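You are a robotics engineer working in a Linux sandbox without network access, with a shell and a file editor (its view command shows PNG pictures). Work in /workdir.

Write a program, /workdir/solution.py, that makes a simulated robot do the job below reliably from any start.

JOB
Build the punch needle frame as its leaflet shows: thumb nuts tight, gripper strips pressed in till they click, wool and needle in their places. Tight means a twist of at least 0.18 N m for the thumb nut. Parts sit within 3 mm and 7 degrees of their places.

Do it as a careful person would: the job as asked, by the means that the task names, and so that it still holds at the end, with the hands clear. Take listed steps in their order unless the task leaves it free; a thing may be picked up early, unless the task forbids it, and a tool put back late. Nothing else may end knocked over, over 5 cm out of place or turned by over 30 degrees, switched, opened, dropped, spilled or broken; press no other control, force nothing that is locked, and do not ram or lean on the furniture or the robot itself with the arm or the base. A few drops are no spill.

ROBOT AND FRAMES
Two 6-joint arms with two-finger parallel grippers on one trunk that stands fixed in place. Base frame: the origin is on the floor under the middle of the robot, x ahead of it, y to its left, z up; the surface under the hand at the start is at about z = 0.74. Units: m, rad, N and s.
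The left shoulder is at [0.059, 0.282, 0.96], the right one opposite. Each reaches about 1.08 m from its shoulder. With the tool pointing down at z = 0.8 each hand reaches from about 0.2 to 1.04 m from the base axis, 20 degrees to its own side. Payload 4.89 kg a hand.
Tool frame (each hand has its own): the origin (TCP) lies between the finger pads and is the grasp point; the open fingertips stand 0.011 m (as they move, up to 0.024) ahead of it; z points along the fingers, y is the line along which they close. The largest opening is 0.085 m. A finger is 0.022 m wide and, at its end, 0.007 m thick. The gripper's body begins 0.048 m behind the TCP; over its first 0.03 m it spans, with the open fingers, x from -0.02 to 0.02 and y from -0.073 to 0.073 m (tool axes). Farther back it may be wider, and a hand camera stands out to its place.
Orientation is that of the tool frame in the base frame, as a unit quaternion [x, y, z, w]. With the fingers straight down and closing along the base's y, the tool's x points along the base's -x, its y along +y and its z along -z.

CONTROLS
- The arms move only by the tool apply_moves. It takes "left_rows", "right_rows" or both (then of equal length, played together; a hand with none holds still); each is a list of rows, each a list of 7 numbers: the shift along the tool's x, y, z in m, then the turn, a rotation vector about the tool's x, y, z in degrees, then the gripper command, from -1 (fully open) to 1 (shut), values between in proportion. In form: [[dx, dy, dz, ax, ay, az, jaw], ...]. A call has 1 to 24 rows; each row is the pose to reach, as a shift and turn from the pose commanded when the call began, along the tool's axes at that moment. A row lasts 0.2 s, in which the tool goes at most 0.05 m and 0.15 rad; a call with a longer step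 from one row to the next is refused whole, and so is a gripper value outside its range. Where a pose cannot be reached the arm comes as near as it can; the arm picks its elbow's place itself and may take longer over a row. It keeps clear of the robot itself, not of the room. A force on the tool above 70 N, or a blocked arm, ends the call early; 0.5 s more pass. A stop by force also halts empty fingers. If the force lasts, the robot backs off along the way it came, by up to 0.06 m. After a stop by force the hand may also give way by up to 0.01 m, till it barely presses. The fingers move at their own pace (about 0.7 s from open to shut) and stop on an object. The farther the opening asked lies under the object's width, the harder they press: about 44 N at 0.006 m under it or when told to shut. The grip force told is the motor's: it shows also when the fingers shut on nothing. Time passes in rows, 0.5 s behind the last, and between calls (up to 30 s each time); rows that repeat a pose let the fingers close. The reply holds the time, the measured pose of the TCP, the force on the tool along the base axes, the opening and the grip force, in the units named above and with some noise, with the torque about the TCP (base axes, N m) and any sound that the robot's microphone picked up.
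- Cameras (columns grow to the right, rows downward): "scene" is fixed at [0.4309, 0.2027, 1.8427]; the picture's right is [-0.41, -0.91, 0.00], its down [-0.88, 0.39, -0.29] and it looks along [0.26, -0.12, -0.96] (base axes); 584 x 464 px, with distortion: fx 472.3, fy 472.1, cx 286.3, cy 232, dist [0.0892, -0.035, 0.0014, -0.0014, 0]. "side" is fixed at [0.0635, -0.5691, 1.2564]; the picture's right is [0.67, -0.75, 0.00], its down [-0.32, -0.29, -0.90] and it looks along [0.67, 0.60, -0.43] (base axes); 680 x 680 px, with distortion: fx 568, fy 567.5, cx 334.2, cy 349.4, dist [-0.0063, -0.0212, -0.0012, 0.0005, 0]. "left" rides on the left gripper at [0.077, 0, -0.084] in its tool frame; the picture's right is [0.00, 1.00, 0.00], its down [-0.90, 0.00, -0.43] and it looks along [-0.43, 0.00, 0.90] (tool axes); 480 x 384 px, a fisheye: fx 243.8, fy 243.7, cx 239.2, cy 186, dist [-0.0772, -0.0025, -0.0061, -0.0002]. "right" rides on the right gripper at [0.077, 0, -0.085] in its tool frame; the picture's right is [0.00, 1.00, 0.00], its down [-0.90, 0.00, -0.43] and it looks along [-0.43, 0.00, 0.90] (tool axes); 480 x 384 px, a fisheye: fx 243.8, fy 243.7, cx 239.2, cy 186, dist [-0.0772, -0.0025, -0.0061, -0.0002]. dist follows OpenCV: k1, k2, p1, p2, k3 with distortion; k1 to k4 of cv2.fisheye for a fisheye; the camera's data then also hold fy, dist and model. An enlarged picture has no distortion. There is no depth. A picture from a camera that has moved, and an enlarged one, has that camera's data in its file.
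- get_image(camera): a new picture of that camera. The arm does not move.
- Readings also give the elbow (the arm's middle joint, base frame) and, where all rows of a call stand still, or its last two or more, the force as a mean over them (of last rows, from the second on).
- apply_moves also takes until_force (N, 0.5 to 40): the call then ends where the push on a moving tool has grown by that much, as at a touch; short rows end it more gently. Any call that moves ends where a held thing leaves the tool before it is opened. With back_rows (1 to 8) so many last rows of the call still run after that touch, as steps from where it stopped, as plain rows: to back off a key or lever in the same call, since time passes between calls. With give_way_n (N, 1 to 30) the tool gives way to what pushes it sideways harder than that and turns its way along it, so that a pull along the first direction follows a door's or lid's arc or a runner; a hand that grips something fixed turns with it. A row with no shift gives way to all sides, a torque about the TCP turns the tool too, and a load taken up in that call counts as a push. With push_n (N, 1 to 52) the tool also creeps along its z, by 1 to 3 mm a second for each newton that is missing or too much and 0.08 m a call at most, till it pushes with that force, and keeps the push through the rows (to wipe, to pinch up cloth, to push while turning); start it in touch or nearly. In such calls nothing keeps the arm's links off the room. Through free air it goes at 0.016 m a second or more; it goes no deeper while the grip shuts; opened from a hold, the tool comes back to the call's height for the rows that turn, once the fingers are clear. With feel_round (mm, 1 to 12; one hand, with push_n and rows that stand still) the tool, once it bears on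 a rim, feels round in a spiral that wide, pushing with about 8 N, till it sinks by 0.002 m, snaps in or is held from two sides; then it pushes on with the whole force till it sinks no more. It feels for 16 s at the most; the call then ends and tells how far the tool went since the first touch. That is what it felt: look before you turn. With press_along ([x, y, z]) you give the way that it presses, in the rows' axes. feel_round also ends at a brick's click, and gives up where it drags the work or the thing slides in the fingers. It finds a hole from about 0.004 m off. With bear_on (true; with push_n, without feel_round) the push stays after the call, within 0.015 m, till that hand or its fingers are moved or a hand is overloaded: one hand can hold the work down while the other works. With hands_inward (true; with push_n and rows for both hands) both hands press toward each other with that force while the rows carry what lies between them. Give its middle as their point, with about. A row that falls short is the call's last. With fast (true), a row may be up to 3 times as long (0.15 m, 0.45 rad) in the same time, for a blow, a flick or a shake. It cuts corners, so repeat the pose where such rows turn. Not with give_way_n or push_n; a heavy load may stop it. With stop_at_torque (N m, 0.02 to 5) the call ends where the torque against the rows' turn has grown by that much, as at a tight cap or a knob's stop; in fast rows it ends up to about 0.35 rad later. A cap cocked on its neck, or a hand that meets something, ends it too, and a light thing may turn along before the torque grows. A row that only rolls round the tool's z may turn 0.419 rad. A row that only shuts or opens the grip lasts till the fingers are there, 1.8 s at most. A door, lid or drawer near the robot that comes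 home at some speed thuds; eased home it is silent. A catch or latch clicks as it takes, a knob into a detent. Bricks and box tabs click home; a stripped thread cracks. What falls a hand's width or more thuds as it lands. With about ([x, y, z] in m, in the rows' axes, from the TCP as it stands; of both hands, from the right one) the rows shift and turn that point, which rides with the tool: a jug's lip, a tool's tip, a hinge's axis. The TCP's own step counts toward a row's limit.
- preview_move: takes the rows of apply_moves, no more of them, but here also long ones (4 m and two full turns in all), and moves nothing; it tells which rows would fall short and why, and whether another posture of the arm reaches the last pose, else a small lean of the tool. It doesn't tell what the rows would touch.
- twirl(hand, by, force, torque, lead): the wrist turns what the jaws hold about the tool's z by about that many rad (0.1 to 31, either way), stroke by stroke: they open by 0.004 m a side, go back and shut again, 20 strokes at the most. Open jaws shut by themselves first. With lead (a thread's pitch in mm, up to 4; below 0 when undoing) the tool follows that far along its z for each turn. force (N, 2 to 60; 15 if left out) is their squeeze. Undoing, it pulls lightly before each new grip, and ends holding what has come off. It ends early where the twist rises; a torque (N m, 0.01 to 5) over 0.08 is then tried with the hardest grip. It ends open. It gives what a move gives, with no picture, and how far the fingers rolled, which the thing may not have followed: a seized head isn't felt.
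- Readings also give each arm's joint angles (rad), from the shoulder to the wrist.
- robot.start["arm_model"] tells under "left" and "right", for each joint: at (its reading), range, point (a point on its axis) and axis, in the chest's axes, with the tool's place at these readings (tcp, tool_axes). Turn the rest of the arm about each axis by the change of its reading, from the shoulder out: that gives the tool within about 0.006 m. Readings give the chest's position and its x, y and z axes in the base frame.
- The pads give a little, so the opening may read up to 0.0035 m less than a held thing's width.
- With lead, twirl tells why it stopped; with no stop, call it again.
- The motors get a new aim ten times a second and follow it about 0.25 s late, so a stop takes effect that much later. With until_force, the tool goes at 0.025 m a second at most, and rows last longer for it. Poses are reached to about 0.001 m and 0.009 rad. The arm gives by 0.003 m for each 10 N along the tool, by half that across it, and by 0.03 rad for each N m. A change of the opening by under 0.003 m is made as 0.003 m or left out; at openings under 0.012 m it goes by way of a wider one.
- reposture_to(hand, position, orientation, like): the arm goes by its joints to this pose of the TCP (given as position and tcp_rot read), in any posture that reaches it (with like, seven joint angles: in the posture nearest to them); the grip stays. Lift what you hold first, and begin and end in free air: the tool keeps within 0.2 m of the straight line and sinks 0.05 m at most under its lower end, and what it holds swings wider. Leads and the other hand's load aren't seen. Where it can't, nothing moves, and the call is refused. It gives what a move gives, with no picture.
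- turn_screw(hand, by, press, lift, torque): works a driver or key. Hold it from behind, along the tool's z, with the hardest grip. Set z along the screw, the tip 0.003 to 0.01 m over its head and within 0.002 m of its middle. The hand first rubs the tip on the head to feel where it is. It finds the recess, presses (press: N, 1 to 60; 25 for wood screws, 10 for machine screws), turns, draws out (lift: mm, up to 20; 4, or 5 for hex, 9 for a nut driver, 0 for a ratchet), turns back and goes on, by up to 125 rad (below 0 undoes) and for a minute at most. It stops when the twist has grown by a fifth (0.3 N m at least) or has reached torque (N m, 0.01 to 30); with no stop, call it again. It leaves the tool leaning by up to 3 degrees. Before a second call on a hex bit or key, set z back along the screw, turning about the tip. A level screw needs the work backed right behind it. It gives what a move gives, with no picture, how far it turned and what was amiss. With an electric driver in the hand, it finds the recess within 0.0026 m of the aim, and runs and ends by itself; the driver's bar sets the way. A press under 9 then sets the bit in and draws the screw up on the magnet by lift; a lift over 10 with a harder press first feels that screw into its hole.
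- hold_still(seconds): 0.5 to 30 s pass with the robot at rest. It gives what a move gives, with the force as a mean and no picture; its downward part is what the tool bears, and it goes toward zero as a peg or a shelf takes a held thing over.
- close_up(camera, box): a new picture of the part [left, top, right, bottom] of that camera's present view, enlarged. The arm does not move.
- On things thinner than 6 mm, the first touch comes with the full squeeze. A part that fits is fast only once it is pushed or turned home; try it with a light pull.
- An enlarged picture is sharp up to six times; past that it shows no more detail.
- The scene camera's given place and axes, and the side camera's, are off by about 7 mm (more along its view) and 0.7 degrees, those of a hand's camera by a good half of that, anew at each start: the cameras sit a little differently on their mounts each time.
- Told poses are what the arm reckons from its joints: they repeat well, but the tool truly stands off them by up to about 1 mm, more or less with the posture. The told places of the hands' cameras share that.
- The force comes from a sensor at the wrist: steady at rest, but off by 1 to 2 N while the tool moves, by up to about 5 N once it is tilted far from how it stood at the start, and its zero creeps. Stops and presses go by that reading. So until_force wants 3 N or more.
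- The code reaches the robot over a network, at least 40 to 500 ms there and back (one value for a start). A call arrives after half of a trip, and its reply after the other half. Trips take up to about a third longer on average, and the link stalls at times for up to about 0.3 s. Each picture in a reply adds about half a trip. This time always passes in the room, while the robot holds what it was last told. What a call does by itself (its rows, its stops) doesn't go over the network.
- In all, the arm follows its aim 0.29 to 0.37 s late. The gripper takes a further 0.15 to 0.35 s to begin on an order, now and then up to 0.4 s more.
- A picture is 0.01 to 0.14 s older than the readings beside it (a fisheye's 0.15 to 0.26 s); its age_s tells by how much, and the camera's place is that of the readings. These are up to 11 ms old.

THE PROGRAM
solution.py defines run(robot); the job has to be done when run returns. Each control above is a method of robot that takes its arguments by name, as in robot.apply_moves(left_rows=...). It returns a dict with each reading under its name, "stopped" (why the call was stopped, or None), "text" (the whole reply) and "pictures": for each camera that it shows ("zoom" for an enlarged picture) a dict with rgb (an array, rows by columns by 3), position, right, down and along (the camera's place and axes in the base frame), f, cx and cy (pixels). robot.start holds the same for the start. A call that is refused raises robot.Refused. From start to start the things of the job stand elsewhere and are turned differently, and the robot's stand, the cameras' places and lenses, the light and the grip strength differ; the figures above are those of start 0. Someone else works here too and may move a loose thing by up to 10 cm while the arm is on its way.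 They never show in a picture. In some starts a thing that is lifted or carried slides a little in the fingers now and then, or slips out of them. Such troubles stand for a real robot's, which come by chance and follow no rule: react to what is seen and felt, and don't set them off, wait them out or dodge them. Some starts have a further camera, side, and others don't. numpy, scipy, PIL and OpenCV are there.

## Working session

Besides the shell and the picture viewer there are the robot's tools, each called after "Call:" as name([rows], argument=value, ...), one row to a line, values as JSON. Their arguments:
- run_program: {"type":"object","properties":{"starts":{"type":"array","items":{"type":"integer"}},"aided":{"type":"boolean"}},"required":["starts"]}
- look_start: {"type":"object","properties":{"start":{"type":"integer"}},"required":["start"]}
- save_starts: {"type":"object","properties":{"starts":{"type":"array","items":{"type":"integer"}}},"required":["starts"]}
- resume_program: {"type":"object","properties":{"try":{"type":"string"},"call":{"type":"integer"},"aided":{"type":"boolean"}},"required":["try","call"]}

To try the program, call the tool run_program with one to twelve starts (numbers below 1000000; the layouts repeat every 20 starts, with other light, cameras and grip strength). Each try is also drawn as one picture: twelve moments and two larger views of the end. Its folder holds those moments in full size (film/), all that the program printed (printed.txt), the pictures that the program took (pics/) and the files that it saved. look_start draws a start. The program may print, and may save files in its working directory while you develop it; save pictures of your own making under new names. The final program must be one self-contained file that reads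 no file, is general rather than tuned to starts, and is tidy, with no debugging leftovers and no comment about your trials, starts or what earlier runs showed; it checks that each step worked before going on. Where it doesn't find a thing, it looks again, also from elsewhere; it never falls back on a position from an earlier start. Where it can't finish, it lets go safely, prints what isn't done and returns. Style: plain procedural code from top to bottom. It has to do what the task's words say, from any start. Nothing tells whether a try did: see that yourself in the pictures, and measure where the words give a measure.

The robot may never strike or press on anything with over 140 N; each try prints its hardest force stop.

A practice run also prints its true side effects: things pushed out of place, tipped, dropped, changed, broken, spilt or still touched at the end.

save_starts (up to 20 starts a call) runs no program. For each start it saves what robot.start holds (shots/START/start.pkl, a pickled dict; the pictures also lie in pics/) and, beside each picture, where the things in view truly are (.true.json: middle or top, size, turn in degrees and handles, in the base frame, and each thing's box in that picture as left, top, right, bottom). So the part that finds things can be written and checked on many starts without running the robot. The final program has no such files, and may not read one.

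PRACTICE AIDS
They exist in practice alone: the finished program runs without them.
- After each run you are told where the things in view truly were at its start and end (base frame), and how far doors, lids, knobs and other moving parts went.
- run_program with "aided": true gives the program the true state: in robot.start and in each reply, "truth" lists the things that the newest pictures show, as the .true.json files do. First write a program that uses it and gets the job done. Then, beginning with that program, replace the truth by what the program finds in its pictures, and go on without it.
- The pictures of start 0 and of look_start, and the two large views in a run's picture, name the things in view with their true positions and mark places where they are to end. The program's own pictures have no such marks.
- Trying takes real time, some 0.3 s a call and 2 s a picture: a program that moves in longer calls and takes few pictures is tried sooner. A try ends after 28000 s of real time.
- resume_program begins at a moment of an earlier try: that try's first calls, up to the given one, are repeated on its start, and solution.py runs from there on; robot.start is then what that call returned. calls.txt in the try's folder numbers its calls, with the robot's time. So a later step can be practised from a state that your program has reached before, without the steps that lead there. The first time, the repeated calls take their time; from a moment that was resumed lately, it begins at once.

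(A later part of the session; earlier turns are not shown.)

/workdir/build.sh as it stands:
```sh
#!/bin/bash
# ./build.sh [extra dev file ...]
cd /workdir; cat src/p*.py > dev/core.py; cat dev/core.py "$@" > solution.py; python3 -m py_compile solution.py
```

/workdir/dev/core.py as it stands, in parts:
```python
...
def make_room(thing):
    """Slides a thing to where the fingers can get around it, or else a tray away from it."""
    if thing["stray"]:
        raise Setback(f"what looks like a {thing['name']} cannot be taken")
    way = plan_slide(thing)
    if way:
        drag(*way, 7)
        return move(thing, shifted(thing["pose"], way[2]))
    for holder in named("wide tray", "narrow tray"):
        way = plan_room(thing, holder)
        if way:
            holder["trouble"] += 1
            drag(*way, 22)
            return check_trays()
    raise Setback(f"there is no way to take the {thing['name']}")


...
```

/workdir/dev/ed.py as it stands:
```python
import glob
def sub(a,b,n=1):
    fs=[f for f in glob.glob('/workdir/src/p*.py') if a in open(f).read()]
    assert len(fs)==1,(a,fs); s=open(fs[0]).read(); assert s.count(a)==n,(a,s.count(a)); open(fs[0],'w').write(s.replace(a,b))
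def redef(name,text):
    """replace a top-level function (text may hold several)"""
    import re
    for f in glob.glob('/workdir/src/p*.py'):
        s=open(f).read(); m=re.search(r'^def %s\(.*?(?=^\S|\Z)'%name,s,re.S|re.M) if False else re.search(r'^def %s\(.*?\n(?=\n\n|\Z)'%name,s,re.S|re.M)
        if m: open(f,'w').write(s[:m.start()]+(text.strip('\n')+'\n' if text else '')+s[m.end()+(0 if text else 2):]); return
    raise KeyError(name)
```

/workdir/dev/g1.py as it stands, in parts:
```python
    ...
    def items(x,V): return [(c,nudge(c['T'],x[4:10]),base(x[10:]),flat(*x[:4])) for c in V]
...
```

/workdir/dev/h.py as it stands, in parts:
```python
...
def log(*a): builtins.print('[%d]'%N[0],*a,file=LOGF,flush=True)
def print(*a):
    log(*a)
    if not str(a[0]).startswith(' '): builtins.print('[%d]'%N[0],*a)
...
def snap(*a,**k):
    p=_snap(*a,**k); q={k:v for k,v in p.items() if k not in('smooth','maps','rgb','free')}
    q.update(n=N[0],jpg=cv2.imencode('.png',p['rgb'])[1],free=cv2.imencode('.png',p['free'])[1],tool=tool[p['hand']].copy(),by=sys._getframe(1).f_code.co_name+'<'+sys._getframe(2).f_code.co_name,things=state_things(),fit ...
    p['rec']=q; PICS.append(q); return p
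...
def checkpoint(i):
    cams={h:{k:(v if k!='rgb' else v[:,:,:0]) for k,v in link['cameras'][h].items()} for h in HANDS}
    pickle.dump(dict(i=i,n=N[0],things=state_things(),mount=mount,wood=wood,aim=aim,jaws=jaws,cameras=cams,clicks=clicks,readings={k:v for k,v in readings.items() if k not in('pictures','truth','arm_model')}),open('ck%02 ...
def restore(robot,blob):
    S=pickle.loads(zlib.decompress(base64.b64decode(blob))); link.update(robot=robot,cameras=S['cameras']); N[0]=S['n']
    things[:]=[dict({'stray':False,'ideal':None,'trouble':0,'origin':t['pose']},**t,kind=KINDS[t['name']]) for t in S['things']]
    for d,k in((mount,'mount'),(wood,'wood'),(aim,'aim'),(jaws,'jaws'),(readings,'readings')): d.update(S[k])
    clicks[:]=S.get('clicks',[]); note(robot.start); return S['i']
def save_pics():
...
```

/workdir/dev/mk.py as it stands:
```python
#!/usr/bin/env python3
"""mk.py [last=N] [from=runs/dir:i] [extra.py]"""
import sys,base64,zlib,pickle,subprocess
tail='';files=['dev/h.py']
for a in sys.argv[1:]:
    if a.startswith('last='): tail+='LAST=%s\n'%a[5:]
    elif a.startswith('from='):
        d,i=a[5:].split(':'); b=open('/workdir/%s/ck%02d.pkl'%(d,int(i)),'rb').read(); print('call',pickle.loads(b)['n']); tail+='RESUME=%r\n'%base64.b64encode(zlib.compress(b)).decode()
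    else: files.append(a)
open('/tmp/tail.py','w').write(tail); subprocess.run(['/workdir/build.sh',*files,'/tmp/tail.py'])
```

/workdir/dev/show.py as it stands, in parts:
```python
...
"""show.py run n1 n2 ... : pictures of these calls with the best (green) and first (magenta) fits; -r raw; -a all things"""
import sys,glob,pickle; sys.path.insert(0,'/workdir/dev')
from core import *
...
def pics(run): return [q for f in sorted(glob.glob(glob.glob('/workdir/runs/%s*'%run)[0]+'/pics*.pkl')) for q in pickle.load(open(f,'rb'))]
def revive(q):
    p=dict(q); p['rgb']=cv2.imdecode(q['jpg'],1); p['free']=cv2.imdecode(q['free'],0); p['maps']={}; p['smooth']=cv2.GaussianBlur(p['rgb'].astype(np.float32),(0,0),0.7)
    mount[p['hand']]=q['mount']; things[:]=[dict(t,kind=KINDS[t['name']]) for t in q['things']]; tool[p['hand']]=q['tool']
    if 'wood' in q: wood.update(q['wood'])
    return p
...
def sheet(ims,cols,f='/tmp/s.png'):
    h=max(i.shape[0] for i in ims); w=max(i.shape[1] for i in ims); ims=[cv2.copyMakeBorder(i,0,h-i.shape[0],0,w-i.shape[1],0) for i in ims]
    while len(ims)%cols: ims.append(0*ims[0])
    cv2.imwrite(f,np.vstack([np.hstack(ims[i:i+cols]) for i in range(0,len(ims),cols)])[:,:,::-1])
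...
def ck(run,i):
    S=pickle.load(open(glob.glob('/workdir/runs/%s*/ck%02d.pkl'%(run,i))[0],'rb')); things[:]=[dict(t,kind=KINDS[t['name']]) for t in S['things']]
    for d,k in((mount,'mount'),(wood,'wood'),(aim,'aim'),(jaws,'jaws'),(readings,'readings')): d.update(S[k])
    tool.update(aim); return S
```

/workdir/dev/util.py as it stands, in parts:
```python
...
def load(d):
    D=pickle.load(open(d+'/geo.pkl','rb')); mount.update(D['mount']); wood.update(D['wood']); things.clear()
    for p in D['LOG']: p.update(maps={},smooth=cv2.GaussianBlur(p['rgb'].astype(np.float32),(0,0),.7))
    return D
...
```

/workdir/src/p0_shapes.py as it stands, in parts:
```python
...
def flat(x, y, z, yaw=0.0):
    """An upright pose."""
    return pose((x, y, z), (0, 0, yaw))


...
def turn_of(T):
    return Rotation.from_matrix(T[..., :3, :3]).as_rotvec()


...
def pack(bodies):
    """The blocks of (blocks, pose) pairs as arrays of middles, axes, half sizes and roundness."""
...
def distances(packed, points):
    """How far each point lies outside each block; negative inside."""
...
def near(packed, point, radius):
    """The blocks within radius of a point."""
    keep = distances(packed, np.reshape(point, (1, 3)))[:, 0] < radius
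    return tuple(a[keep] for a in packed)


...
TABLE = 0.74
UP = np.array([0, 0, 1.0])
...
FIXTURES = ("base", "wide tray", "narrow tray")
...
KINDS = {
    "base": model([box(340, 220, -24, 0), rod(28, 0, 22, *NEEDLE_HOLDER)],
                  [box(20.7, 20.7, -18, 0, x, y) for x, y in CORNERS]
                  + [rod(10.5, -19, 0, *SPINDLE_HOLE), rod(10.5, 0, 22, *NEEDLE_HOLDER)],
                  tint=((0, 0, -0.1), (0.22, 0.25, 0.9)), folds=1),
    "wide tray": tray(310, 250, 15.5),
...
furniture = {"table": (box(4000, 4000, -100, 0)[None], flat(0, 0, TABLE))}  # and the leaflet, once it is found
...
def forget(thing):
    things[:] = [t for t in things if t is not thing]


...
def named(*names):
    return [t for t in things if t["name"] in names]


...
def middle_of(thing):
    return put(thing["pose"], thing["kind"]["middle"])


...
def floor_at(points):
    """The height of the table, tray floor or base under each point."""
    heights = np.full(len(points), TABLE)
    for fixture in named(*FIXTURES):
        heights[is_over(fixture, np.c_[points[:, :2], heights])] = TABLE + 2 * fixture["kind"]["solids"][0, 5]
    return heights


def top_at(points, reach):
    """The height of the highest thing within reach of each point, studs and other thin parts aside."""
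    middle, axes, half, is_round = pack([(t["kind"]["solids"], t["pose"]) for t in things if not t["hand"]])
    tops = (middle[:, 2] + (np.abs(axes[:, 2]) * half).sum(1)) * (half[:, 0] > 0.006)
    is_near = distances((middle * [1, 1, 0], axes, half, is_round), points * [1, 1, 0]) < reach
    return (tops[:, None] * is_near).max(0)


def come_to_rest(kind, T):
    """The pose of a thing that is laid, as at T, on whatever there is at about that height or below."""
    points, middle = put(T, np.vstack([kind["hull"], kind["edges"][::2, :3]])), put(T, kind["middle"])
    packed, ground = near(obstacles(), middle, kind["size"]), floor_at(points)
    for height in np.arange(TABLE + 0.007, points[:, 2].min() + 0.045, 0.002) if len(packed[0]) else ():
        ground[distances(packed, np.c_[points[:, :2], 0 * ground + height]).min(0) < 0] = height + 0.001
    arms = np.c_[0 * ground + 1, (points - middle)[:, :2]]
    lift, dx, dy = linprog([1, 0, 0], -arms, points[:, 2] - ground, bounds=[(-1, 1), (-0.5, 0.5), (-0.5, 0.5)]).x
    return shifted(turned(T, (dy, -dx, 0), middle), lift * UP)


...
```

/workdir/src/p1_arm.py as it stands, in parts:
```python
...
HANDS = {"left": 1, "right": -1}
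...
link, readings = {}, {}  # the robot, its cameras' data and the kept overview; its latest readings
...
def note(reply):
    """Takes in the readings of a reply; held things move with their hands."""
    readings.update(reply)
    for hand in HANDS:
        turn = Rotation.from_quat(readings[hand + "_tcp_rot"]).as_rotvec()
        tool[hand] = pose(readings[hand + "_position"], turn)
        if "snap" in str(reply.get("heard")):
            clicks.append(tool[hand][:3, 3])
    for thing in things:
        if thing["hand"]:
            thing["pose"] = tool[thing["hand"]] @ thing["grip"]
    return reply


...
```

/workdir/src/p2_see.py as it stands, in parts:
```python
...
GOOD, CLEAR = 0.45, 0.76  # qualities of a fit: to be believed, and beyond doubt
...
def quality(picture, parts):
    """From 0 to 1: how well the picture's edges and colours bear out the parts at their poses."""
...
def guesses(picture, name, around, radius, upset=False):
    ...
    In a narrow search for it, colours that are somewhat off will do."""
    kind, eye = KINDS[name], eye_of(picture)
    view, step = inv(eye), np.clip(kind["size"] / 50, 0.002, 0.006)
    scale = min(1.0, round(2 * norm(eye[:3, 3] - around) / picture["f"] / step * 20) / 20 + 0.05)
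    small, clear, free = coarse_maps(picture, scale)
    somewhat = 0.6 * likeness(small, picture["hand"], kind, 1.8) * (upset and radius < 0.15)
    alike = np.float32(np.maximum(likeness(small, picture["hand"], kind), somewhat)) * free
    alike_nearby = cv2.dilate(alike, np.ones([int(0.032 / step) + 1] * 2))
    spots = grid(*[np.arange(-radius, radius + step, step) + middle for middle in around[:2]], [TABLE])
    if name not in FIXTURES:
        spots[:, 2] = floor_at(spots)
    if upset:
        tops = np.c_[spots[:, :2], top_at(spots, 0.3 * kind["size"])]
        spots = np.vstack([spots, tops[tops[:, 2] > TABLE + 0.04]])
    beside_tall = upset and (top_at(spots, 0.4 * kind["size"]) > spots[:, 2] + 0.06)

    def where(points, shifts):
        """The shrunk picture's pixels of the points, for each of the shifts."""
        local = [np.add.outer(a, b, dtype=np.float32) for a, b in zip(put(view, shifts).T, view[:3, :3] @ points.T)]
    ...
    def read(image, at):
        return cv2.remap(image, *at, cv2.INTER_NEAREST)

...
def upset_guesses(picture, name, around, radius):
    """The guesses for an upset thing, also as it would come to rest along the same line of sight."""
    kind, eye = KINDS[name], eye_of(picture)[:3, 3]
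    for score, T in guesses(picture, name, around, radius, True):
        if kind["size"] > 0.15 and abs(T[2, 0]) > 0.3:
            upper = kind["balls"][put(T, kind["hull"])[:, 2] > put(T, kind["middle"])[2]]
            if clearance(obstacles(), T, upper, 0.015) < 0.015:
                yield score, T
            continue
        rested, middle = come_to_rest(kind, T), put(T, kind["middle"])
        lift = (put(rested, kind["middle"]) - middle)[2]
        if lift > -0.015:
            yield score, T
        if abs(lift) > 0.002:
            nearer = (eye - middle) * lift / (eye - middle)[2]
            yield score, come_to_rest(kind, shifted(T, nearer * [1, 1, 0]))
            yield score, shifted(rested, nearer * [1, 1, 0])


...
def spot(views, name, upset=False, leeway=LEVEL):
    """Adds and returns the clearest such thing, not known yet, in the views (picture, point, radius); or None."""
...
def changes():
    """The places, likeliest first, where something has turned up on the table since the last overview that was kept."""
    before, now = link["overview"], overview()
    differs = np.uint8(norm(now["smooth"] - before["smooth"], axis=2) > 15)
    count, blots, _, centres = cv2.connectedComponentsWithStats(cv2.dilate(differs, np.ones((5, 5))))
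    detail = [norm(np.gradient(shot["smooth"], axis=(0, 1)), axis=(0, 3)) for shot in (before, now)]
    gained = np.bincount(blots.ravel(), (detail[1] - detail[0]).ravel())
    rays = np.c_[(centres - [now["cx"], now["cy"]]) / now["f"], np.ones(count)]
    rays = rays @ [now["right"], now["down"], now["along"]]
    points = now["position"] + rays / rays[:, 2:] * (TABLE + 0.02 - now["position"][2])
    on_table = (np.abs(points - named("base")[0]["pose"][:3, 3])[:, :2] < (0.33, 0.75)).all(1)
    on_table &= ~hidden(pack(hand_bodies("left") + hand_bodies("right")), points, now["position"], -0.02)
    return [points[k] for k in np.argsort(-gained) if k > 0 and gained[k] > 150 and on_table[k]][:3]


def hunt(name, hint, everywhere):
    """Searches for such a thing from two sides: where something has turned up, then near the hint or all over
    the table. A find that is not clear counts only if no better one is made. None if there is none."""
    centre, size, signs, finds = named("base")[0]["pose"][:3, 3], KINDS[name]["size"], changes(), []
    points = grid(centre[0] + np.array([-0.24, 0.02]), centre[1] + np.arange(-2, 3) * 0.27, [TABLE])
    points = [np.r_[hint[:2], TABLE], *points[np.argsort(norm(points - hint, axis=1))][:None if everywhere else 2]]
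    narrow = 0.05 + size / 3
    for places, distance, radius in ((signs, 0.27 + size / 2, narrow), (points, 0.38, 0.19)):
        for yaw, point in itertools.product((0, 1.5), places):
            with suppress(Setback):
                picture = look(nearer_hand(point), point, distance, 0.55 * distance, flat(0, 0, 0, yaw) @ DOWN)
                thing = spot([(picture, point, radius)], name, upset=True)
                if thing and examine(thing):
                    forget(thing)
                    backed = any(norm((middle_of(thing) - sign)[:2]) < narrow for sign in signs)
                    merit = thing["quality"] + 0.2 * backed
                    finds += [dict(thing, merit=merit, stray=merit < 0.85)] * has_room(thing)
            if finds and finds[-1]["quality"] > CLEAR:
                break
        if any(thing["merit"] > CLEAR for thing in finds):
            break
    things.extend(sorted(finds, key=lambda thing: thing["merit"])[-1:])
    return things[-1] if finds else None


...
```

```bash
cd /workdir; python3 - <<'E'
import sys; sys.path.insert(0,'/workdir/dev')
from ed import *
sub('''    if thing["stray"]:
        raise''','''    if thing["stray"] and thing["quality"] < CLEAR:
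        raise''')
s=open('dev/h.py').read()
s=s.replace("cameras=cams,clicks=clicks,","cameras=cams,clicks=clicks,furniture=furniture,")
s=s.replace("for h in HANDS}\n    pickle.dump","for h in (*HANDS,'scene')}\n    pickle.dump")
s=s.replace("clicks[:]=S.get('clicks',[]); note(robot.start); return","clicks[:]=S.get('clicks',[]); furniture.update(S.get('furniture',{})); note(robot.start); link['overview']=overview(); return")
s=s.replace("fits=[],mount=","fits=[],furniture=dict(furniture),mount=")
s+='''_changes=changes; SCENES=[]
def changes():
    b=link['overview']; r=_changes(); log('  signs',[(p[:2]*1e3).round().tolist() for p in r])
    pickle.dump((N[0],{k:v for k,v in b.items() if k!='smooth'},{k:v for k,v in LASTOV[0].items() if k!='smooth'},r),open('sign%04d.pkl'%N[0],'wb')); return r
_overview=overview; LASTOV=[None]
def overview(): LASTOV[0]=_overview(); return LASTOV[0]
_hunt=hunt
def hunt(name,hint,ev):
    log('  hunt',name,hint*1e3,ev); t=time.time(); r=_hunt(name,hint,ev); log('  hunted',name,r and ('%.2f %.2f'%(r['quality'],r['merit']),middle_of(r)*1e3,r['pose'][2,:3]*100),'%.0fs'%(time.time()-t)); return r
_lean=lean_leaflet
def lean_leaflet(foot,w):
    _lean(foot,w); T=inv(named('base')[0]['pose'])@foot; log('  leaflet',w,T[:2,3]*1e3,'%.3f'%turn_of(T)[2])
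'''
open('dev/h.py','w').write(s)
s=open('dev/show.py').read()
s=s.replace("    if 'wood' in q:","    furniture.update(q.get('furniture',{}))\n    if 'wood' in q:")
s=s.replace("tool.update(aim); return S","tool.update(aim); furniture.update(S.get('furniture',{})); return S")
open('dev/show.py','w').write(s)
E
./build.sh; cat > dev/t52.py <<'E'
import sys,time; sys.path.insert(0,'/workdir/dev')
from show import *
P=pics('031_start132'); pt=np.array([.93,-.06,.76])
for q in P:
    p=revive(q); lean_leaflet(named('base')[0]['pose']@flat(0.07,0.15,-0.024),480)
    for rad in(0.078,0.19):
        t=time.time(); th=spot([(p,pt,rad)],'spindle',True)
        print(q['n'],rad,th and (round(quality(p,[th]),2),middle_of(th).round(4)),'%.0fs'%(time.time()-t))
        if th: forget(th)
E
python3 dev/t52.py
```

```text
37 0.078 (np.float64(0.95), array([ 0.9398, -0.0488,  0.7436])) 2s
37 0.19 (np.float64(0.95), array([ 0.9398, -0.0488,  0.7435])) 4s
40 0.078 (np.float64(0.94), array([ 0.9382, -0.0478,  0.7436])) 2s
40 0.19 (np.float64(0.94), array([ 0.9382, -0.0478,  0.7436])) 4s
43 0.078 (np.float64(0.91), array([ 0.9406, -0.0485,  0.7419])) 5s
43 0.19 (np.float64(0.91), array([ 0.9406, -0.0485,  0.7419])) 8s
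46 0.078 (np.float64(0.76), array([ 0.9393, -0.0465,  0.7435])) 6s
46 0.19 (np.float64(0.76), array([ 0.9393, -0.0465,  0.7435])) 8s
49 0.078 (np.float64(0.9), array([ 0.9398, -0.0481,  0.7436])) 4s
49 0.19 (np.float64(0.72), array([0.9814, 0.0015, 0.782 ])) 9s
52 0.078 (np.float64(0.9), array([ 0.9387, -0.0479,  0.7436])) 2s
52 0.19 (np.float64(0.9), array([ 0.9387, -0.0479,  0.7436])) 5s
55 0.078 (np.float64(0.85), array([ 0.9397, -0.0471,  0.7435])) 6s
55 0.19 (np.float64(0.85), array([ 0.9397, -0.0471,  0.7435])) 8s
58 0.078 (np.float64(0.82), array([ 0.9386, -0.0479,  0.7448])) 6s
58 0.19 (np.float64(0.9), array([ 0.9385, -0.048 ,  0.7439])) 8s
61 0.078 (np.float64(0.89), array([ 0.9434, -0.0482,  0.74  ])) 6s
61 0.19 (np.float64(0.85), array([ 0.9412, -0.0474,  0.7435])) 8s
64 0.078 (np.float64(0.94), array([ 0.9399, -0.0482,  0.7435])) 3s
64 0.19 (np.float64(0.94), array([ 0.9399, -0.0482,  0.7435])) 4s
67 0.078 (np.float64(0.85), array([ 0.9398, -0.0469,  0.7435])) 5s
67 0.19 (np.float64(0.85), array([ 0.9398, -0.0469,  0.7435])) 8s
70 0.078 (np.float64(0.83), array([ 0.9392, -0.0472,  0.7434])) 6s
70 0.19 (np.float64(0.83), array([ 0.9392, -0.0472,  0.7434])) 7s
```

```bash
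cd /workdir; python3 - <<'E'
import sys; sys.path.insert(0,'/workdir/dev')
from ed import *
redef("obstacles",'''def at_rest(left_out=None):
    """The things that are not held, as blocks with their poses."""
    return [(t["kind"]["solids"], t["pose"]) for t in things if not t["hand"] and t is not left_out]


def obstacles(left_out=None, more=()):
    return pack([*furniture.values(), *at_rest(left_out), *more])
''')
sub('''pack([(t["kind"]["solids"], t["pose"]) for t in things if not t["hand"]])''','pack(at_rest())')
sub('''near(obstacles(), middle, kind["size"]), floor_at(points)''','''near(pack(at_rest()), middle, kind["size"]), floor_at(points)''')
E
./build.sh; python3 dev/t52.py | grep -E "^(49|46|58)"; sed -n 283,312p src/p2_see.py
```

```text
46 0.078 (np.float64(0.76), array([ 0.9393, -0.0465,  0.7435])) 3s
46 0.19 (np.float64(0.76), array([ 0.9393, -0.0465,  0.7435])) 4s
49 0.078 (np.float64(0.9), array([ 0.9398, -0.0481,  0.7436])) 3s
49 0.19 None 3s
58 0.078 (np.float64(0.79), array([ 0.9388, -0.0477,  0.7436])) 6s
58 0.19 (np.float64(0.79), array([ 0.9388, -0.0477,  0.7436])) 6s
        if kind["size"] > 0.15 and abs(T[2, 0]) > 0.3:
            upper = kind["balls"][put(T, kind["hull"])[:, 2] > put(T, kind["middle"])[2]]
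            if clearance(obstacles(), T, upper, 0.015) < 0.015:
                yield score, T
            continue
        rested, middle = come_to_rest(kind, T), put(T, kind["middle"])
        lift = (put(rested, kind["middle"]) - middle)[2]
        if lift > -0.015:
            yield score, T
        if abs(lift) > 0.002:
            nearer = (eye - middle) * lift / (eye - middle)[2]
            yield score, come_to_rest(kind, shifted(T, nearer * [1, 1, 0]))
            yield score, shifted(rested, nearer * [1, 1, 0])


# Leeways: how far a pose is likely to be off, as three shifts and three turns.
LEVEL = (0.01, 0.01, 0.001, 0.002, 0.002, 0.1)
UNSURE = (0.01, 0.01, 0.008, 0.015, 0.015, 0.1)
CLOSE = (0.002, 0.002, 0.001, 0.002, 0.002, 0.02)
SWAYING = (0.002, 0.002, 0.0001, 0.001, 0.001, 0.001)
# Stages of a fit (bar, leeway, scatter, tries): flat or anyhow on the table; unmoved, slid or swung in the fingers.
LYING = [(0, (0.004, 0.004, 0.001, 0.002, 0.002, 0.04), (0.004, 0.004, 0.001, 0, 0, 0.04), 6),
         (CLEAR, (0.005, 0.005, 0.005, 0.04, 0.04, 0.05), (0.005, 0.005, 0.005, 0.06, 0.06, 0.06), 16)]
HELD = [(0, (0.001, 0.0005, 0.0003, 0.002, 0.003, 0.004), (0, 0, 0, 0, 0, 0), 1),
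        (CLEAR, (0.003, 0.001, 0.001, 0.004, 0.03, 0.01), (0.007, 0, 0.007, 0, 0.15, 0), 36),
        (GOOD, (0.003, 0.001, 0.003, 0.004, 0.1, 0.01), (0.007, 0, 0.007, 0, 0.9, 0), 50)]


def lies_low(kind, T):
    """Whether a thing lies flat on the table or a floor."""
```

```bash
cd /workdir; python3 - <<'E'
import sys; sys.path.insert(0,'/workdir/dev')
from ed import *
sub('''around[:2]], [TABLE])
    if name not in FIXTURES:''','''around[:2]], [TABLE])
    spots = spots[distances(pack(furniture.values()), spots + 0.01 * UP).min(0) > 0]
    if name not in FIXTURES:''')
E
./build.sh; python3 dev/t52.py | grep -E "^(49|46|58)"; cat > /tmp/v.py <<'E'
import sys,time; sys.path.insert(0,'/workdir/dev')
from show import *
P=pics('031_start132'); p=revive(P[4]); lean_leaflet(named('base')[0]['pose']@flat(0.07,0.15,-0.024),480)
for n in('spindle','long rail'): print(spot([(p,np.array([1.08,.15,.76]),0.04)],n,True))
E
python3 /tmp/v.py; echo "PDROP=1.0" > /tmp/p1.py; python3 dev/mk.py last=2 dev/x_drop.py /tmp/p1.py
```

```text
46 0.078 (np.float64(0.76), array([ 0.9393, -0.0465,  0.7435])) 5s
46 0.19 (np.float64(0.76), array([ 0.9393, -0.0465,  0.7435])) 7s
49 0.078 (np.float64(0.9), array([ 0.9398, -0.0481,  0.7436])) 3s
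49 0.19 (np.float64(0.91), array([ 0.9398, -0.0481,  0.7436])) 6s
58 0.078 (np.float64(0.79), array([ 0.9388, -0.0477,  0.7436])) 5s
58 0.19 (np.float64(0.79), array([ 0.9388, -0.0477,  0.7436])) 7s
None
None
```

Call:
run_program(starts=[132,134])

```text
start 132: the program ran to its end; ended at 919 s after 336 calls; force stops 0; side effects: none; picture: runs/032_start132/film.png
truly, at the start (base frame, m): frame base middle [0.801, 0.206, 0.763], turned -88.0 degrees; frame leg middle [0.607, -0.198, 0.813], turned -91.0 degrees; frame leg middle [0.679, -0.199, 0.813], turned -91.0 degrees; frame leg middle [0.751, -0.2, 0.813], turned -91.0 degrees; frame leg middle [0.823, -0.201, 0.813], turned -91.0 degrees; long rail middle [0.725, 0.618, 0.756], turned 2.0 degrees; long rail middle [0.728, 0.56, 0.756], turned 2.0 degrees; short rail middle [0.73, 0.502, 0.756], turned 2.0 degrees; short rail middle [0.733, 0.445, 0.756], turned 2.0 degrees; wool spindle middle [0.817, -0.101, 0.791], turned -91.0 degrees; rug wool cake middle [0.61, 0.09, 0.767], turned -90.0 degrees; rug needle middle [0.816, -0.146, 0.809], turned -91.0 degrees; thumb nut middle [0.61, 0.345, 0.754], turned -90.0 degrees; thumb nut middle [0.624, 0.302, 0.754], turned -8.0 degrees; thumb nut middle [0.593, 0.186, 0.754], turned -156.0 degrees; thumb nut middle [0.553, 0.326, 0.748], turned -129.0 degrees
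truly, at the end (base frame, m): frame base middle [0.801, 0.206, 0.763], turned -88.0 degrees; frame leg middle [0.607, -0.198, 0.813], turned -91.0 degrees; frame leg middle [0.679, -0.199, 0.813], turned -91.0 degrees; frame leg middle [0.881, 0.356, 0.809], turned -178.0 degrees; frame leg middle [0.889, 0.126, 0.809], turned -178.0 degrees; long rail middle [0.725, 0.618, 0.756], turned 2.0 degrees; long rail middle [0.728, 0.56, 0.756], turned 2.0 degrees; short rail middle [0.73, 0.502, 0.756], turned 2.0 degrees; short rail middle [0.733, 0.445, 0.756], turned 2.0 degrees; wool spindle middle [0.866, 0.073, 0.787], turned 51.0 degrees; rug wool cake middle [0.61, 0.09, 0.767], turned -90.0 degrees; rug needle middle [0.816, -0.145, 0.809], turned -91.0 degrees; thumb nut middle [0.61, 0.345, 0.754], turned -90.0 degrees; thumb nut middle [0.624, 0.302, 0.754], turned -8.0 degrees; thumb nut middle [0.593, 0.186, 0.754], turned -156.0 degrees; thumb nut middle [0.553, 0.326, 0.748], turned -129.0 degrees
[55] Setback: the spindle has slipped out.
[116] Setback: the leg has slipped out.
[145] Setback: the leg has slipped out.
[183] Setback: the leg has slipped out.
[256] Setback: the leg has slipped out.
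[336] DONE 3 889s

start 134: the program ran to its end; ended at 775 s after 299 calls; force stops 0; side effects: none; picture: runs/032_start134/film.png
truly, at the start (base frame, m): frame base middle [0.856, 0.161, 0.763], turned -91.0 degrees; frame leg middle [0.674, -0.284, 0.813], turned -80.0 degrees; frame leg middle [0.745, -0.272, 0.813], turned -80.0 degrees; frame leg middle [0.816, -0.259, 0.813], turned -80.0 degrees; frame leg middle [0.886, -0.247, 0.813], turned -80.0 degrees; long rail middle [0.746, 0.59, 0.756], turned 1.0 degrees; long rail middle [0.747, 0.532, 0.756], turned 1.0 degrees; short rail middle [0.748, 0.474, 0.756], turned 1.0 degrees; short rail middle [0.749, 0.416, 0.756], turned 1.0 degrees; wool spindle middle [0.862, -0.15, 0.791], turned -80.0 degrees; rug wool cake middle [0.665, 0.038, 0.767], turned -92.0 degrees; rug needle middle [0.869, -0.194, 0.809], turned -80.0 degrees; thumb nut middle [0.618, 0.295, 0.748], turned 72.0 degrees; thumb nut middle [0.673, 0.235, 0.754], turned -92.0 degrees; thumb nut middle [0.671, 0.177, 0.754], turned -92.0 degrees; thumb nut middle [0.669, 0.119, 0.754], turned -92.0 degrees
truly, at the end (base frame, m): frame base middle [0.856, 0.161, 0.763], turned -91.0 degrees; frame leg middle [0.674, -0.284, 0.813], turned -80.0 degrees; frame leg middle [0.745, -0.272, 0.813], turned -80.0 degrees; frame leg middle [0.942, 0.307, 0.809], turned 179.0 degrees; frame leg middle [0.94, 0.077, 0.809], turned -1.0 degrees; long rail middle [0.746, 0.59, 0.756], turned 1.0 degrees; long rail middle [0.747, 0.532, 0.756], turned 1.0 degrees; short rail middle [0.748, 0.474, 0.756], turned 1.0 degrees; short rail middle [0.749, 0.416, 0.756], turned 1.0 degrees; wool spindle middle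 [0.915, 0.026, 0.787], turned -24.0 degrees; rug wool cake middle [0.665, 0.038, 0.767], turned -92.0 degrees; rug needle middle [0.869, -0.194, 0.809], turned -80.0 degrees; thumb nut middle [0.618, 0.295, 0.748], turned 72.0 degrees; thumb nut middle [0.673, 0.235, 0.754], turned -92.0 degrees; thumb nut middle [0.671, 0.177, 0.754], turned -92.0 degrees; thumb nut middle [0.669, 0.119, 0.754], turned -92.0 degrees
[53] Setback: the spindle has slipped out.
[123] Setback: the leg has slipped out.
[175] Setback: the leg has slipped out.
[231] Setback: the leg has slipped out.
[299] DONE 3 714s
```

```bash
cd /workdir; for s in 132 134; do grep -E "leaflet|signs|hunt|INJECT|plan |Setback|CHECK" runs/032_start$s/log.txt | sed -E 's/ +/ /g' | cut -c1-170; echo; done; cat > dev/signs.py <<'E'
#!/usr/bin/env python3
"""signs.py run [n..]: the difference pictures"""
import sys,glob,pickle; sys.path.insert(0,'/workdir/dev')
from show import *
ims=[]
for f in sorted(glob.glob('/workdir/runs/%s*/sign*.pkl'%sys.argv[1])):
    n,b,a,r=pickle.load(open(f,'rb'))
    if sys.argv[2:] and str(n) not in sys.argv[2:]: continue
    sm=lambda s:cv2.GaussianBlur(np.float32(s['rgb']),(0,0),1)
    d=norm(sm(a)-sm(b),axis=2); im=a['rgb'].copy(); m=cv2.dilate(np.uint8(d>15),np.ones((5,5)))
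    cv2.drawContours(im,cv2.findContours(m,cv2.RETR_LIST,cv2.CHAIN_APPROX_NONE)[0],-1,(255,0,255),1)
    for k,p in enumerate(r):
        l=np.array([a['right'],a['down'],a['along']])@(p-a['position']); u=l[:2]/l[2]*a['f']+[a['cx'],a['cy']]
        cv2.putText(im,str(k),(int(u[0])+8,int(u[1])-8),0,.6,(0,255,0),2)
    cv2.putText(im,'%s %d bg %.1f'%(f.split('/')[-2][9:],n,np.percentile(d,90)),(4,16),0,.6,(255,255,0),2); ims.append(im)
sheet(ims[:9],min(3,len(ims)))
E
python3 dev/signs.py 032
```

```text
[6] leaflet 560 [ 0. 130.] -0.000
[28] leaflet 480 [ 74.9 148.3] -0.010
[38] CHECKPOINT 0 146s
[42] plan spindle left cost 0.53 lean 15 open 22 grasp [ 3.2 0. 81.8] 3s
[53] INJECT spindle travel 6
[55] Setback: the spindle has slipped out.
[75] plan spindle right cost 1.72 lean 30 open 22 grasp [-10.6 0. 76.1] 7s
[101] CHECKPOINT 1 261s
[105] plan leg left cost 1.25 lean 30 open 38 grasp [-10.8 0. 98.8] 2s
[114] INJECT leg lift
[116] Setback: the leg has slipped out.
[131] plan leg left cost 1.20 lean 30 open 38 grasp [-10.8 0. 98.8] 1s
[143] INJECT leg travel 17
[145] Setback: the leg has slipped out.
[155] hunt leg [827.6 122.4 945.6] False
[157] signs [[839.0, -195.0], [815.0, 28.0], [820.0, -142.0]]
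[169] hunted leg ('0.80 1.00', array([778.9, 16.7, 771.2]), array([-96.6, -6.4, -25. ])) 55s
[169] plan leg left cost 1.89 lean 45 open 38 grasp [18.8 0. 90.8] 7s
[181] INJECT leg travel 11
[183] Setback: the leg has slipped out.
[194] hunt leg [828.2 179.1 843.5] False
[196] signs [[825.0, -206.0], [875.0, 137.0], [871.0, -168.0]]
[209] hunted leg ('0.80 1.00', array([849.7, 129.5, 777. ]), array([-100., 0., 0.])) 57s
[209] plan leg left cost 1.90 lean 30 open 38 grasp [-18.8 0. 65.8] 8s
[238] CHECKPOINT 2 593s
[242] plan leg left cost 0.54 lean 15 open 38 grasp [ 2.5 0. 89.4] 1s
[254] INJECT leg travel 15
[256] Setback: the leg has slipped out.
[267] hunt leg [841.7 186. 851.6] False
[269] signs [[773.0, -197.0], [886.0, 196.0], [877.0, -171.0]]
[309] hunted leg ('0.73 0.93', array([873.4, 208.2, 777. ]), array([-100., -0., 0.])) 177s
[309] plan leg left cost 1.65 lean 30 open 38 grasp [18.8 0. 65.8] 7s
[336] CHECKPOINT 99 889s

[6] leaflet 560 [ -0. 130.] -0.000
[28] leaflet 480 [-34.8 154. ] 0.030
[38] CHECKPOINT 0 140s
[42] plan spindle right cost 0.54 lean 15 open 22 grasp [ 3.2 0. 81.8] 2s
[51] INJECT spindle travel 1
[53] Setback: the spindle has slipped out.
[65] hunt spindle [884.4 -72.6 834.4] False
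[67] signs [[864.0, -109.0]]
[81] hunted spindle ('0.96 1.16', array([ 873.8, -105.5, 788.5]), array([ 0., 0., 100.])) 55s
[81] plan spindle right cost 0.53 lean 15 open 22 grasp [ 3.2 0. 81.8] 2s
[110] CHECKPOINT 1 295s
[114] plan leg right relay cost 0.70 lean 0 open 38 grasp [ -0. 0. 101.7] 6s
[121] INJECT leg lift
[123] Setback: the leg has slipped out.
[139] plan leg right relay cost 0.69 lean 0 open 38 grasp [-0. 0. 89.7] 6s
[165] plan leg left cost 0.00 lean 0 open 38 grasp [ -0. 0. 101.7] 1s
[173] INJECT leg lift
[175] Setback: the leg has slipped out.
[189] plan leg left cost 0.53 lean 15 open 38 grasp [ 2.5 0. 89.4] 2s
[215] CHECKPOINT 2 477s
[219] plan leg right relay cost 0.61 lean 0 open 38 grasp [-0. 0. 89.7] 5s
[229] INJECT leg travel 16
[231] Setback: the leg has slipped out.
[243] hunt leg [768.6 79.3 847.2] False
[245] signs [[803.0, 144.0], [812.0, -248.0]]
[272] hunted leg ('0.76 0.96', array([807.9, 141. , 777. ]), array([-100., -0., 0.])) 119s
[272] plan leg left cost 1.60 lean 30 open 38 grasp [18.8 0. 90.8] 1s
[299] CHECKPOINT 99 714s
```

View /tmp/s.png

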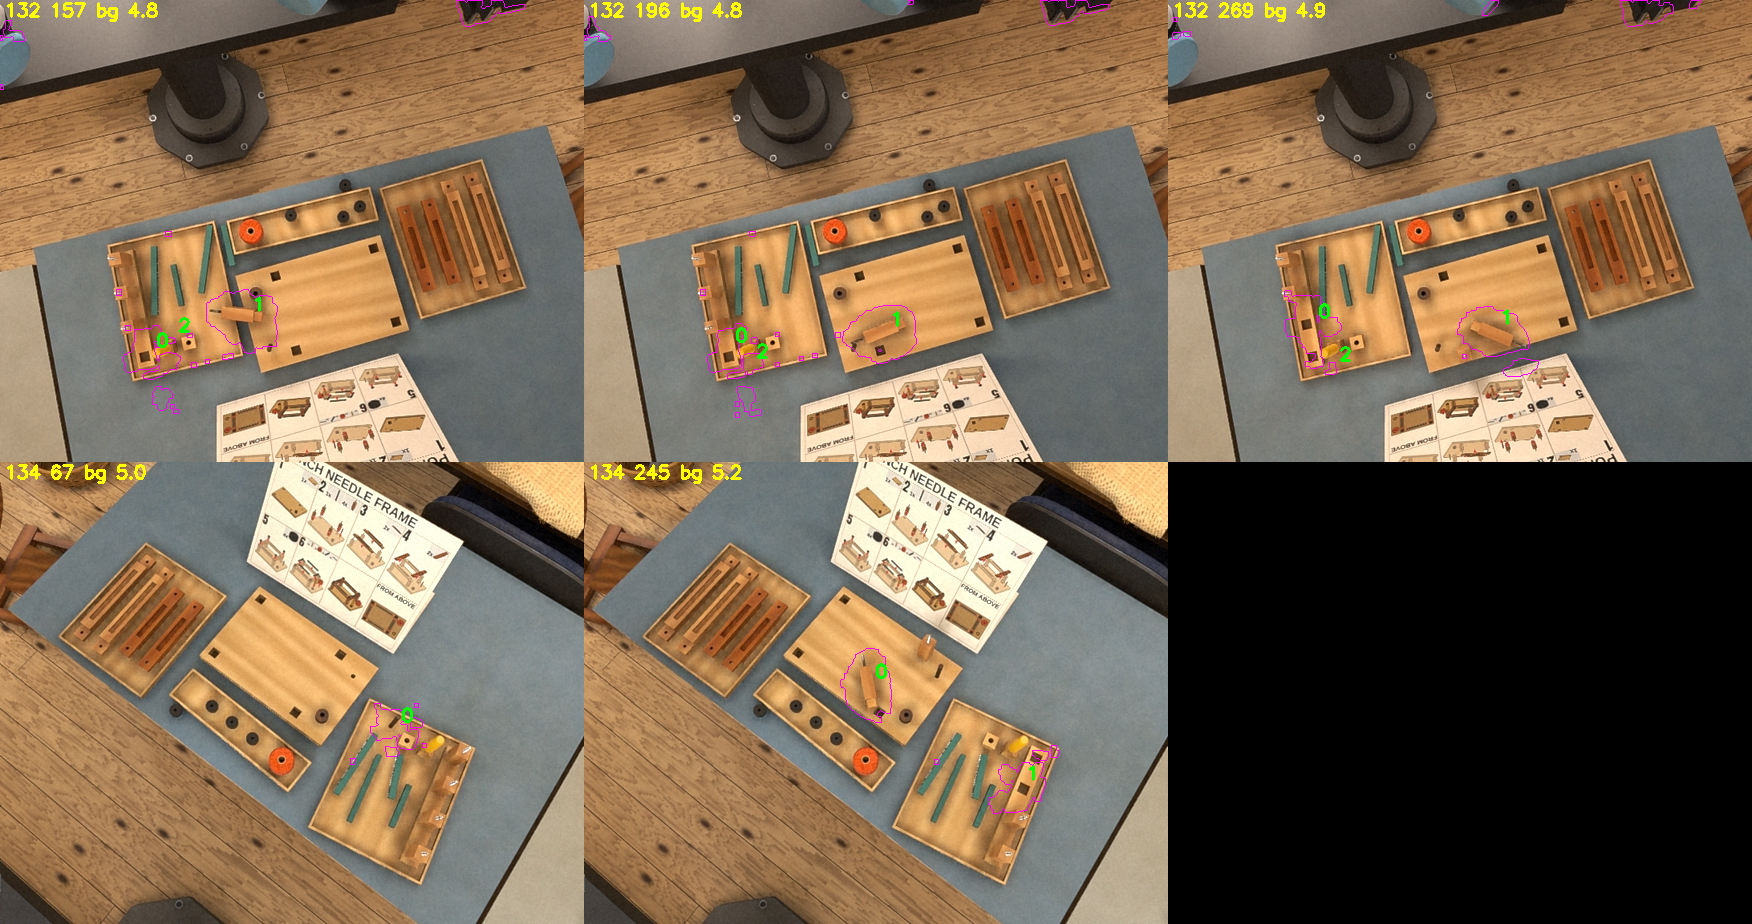

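```bash
cd /workdir; python3 - <<'E'
import sys; sys.path.insert(0,'/workdir/dev')
from ed import *
sub('''    centre, size, signs, finds = named("base")[0]["pose"][:3, 3], KINDS[name]["size"], changes(), []
''','''    centre, size, finds = named("base")[0]["pose"][:3, 3], KINDS[name]["size"], []
    signs = sorted(changes(), key=lambda sign: norm(sign - hint))
''')
sub('''    """The places, likeliest first, where something has turned up on the table since the last overview that was kept."""''','''    """The likeliest places where something has turned up on the table since the overview that was kept."""''')
E
echo "PDROP=0.5" > /tmp/p1.py; python3 dev/mk.py dev/x_drop.py /tmp/p1.py
```

```text
(no output)
```

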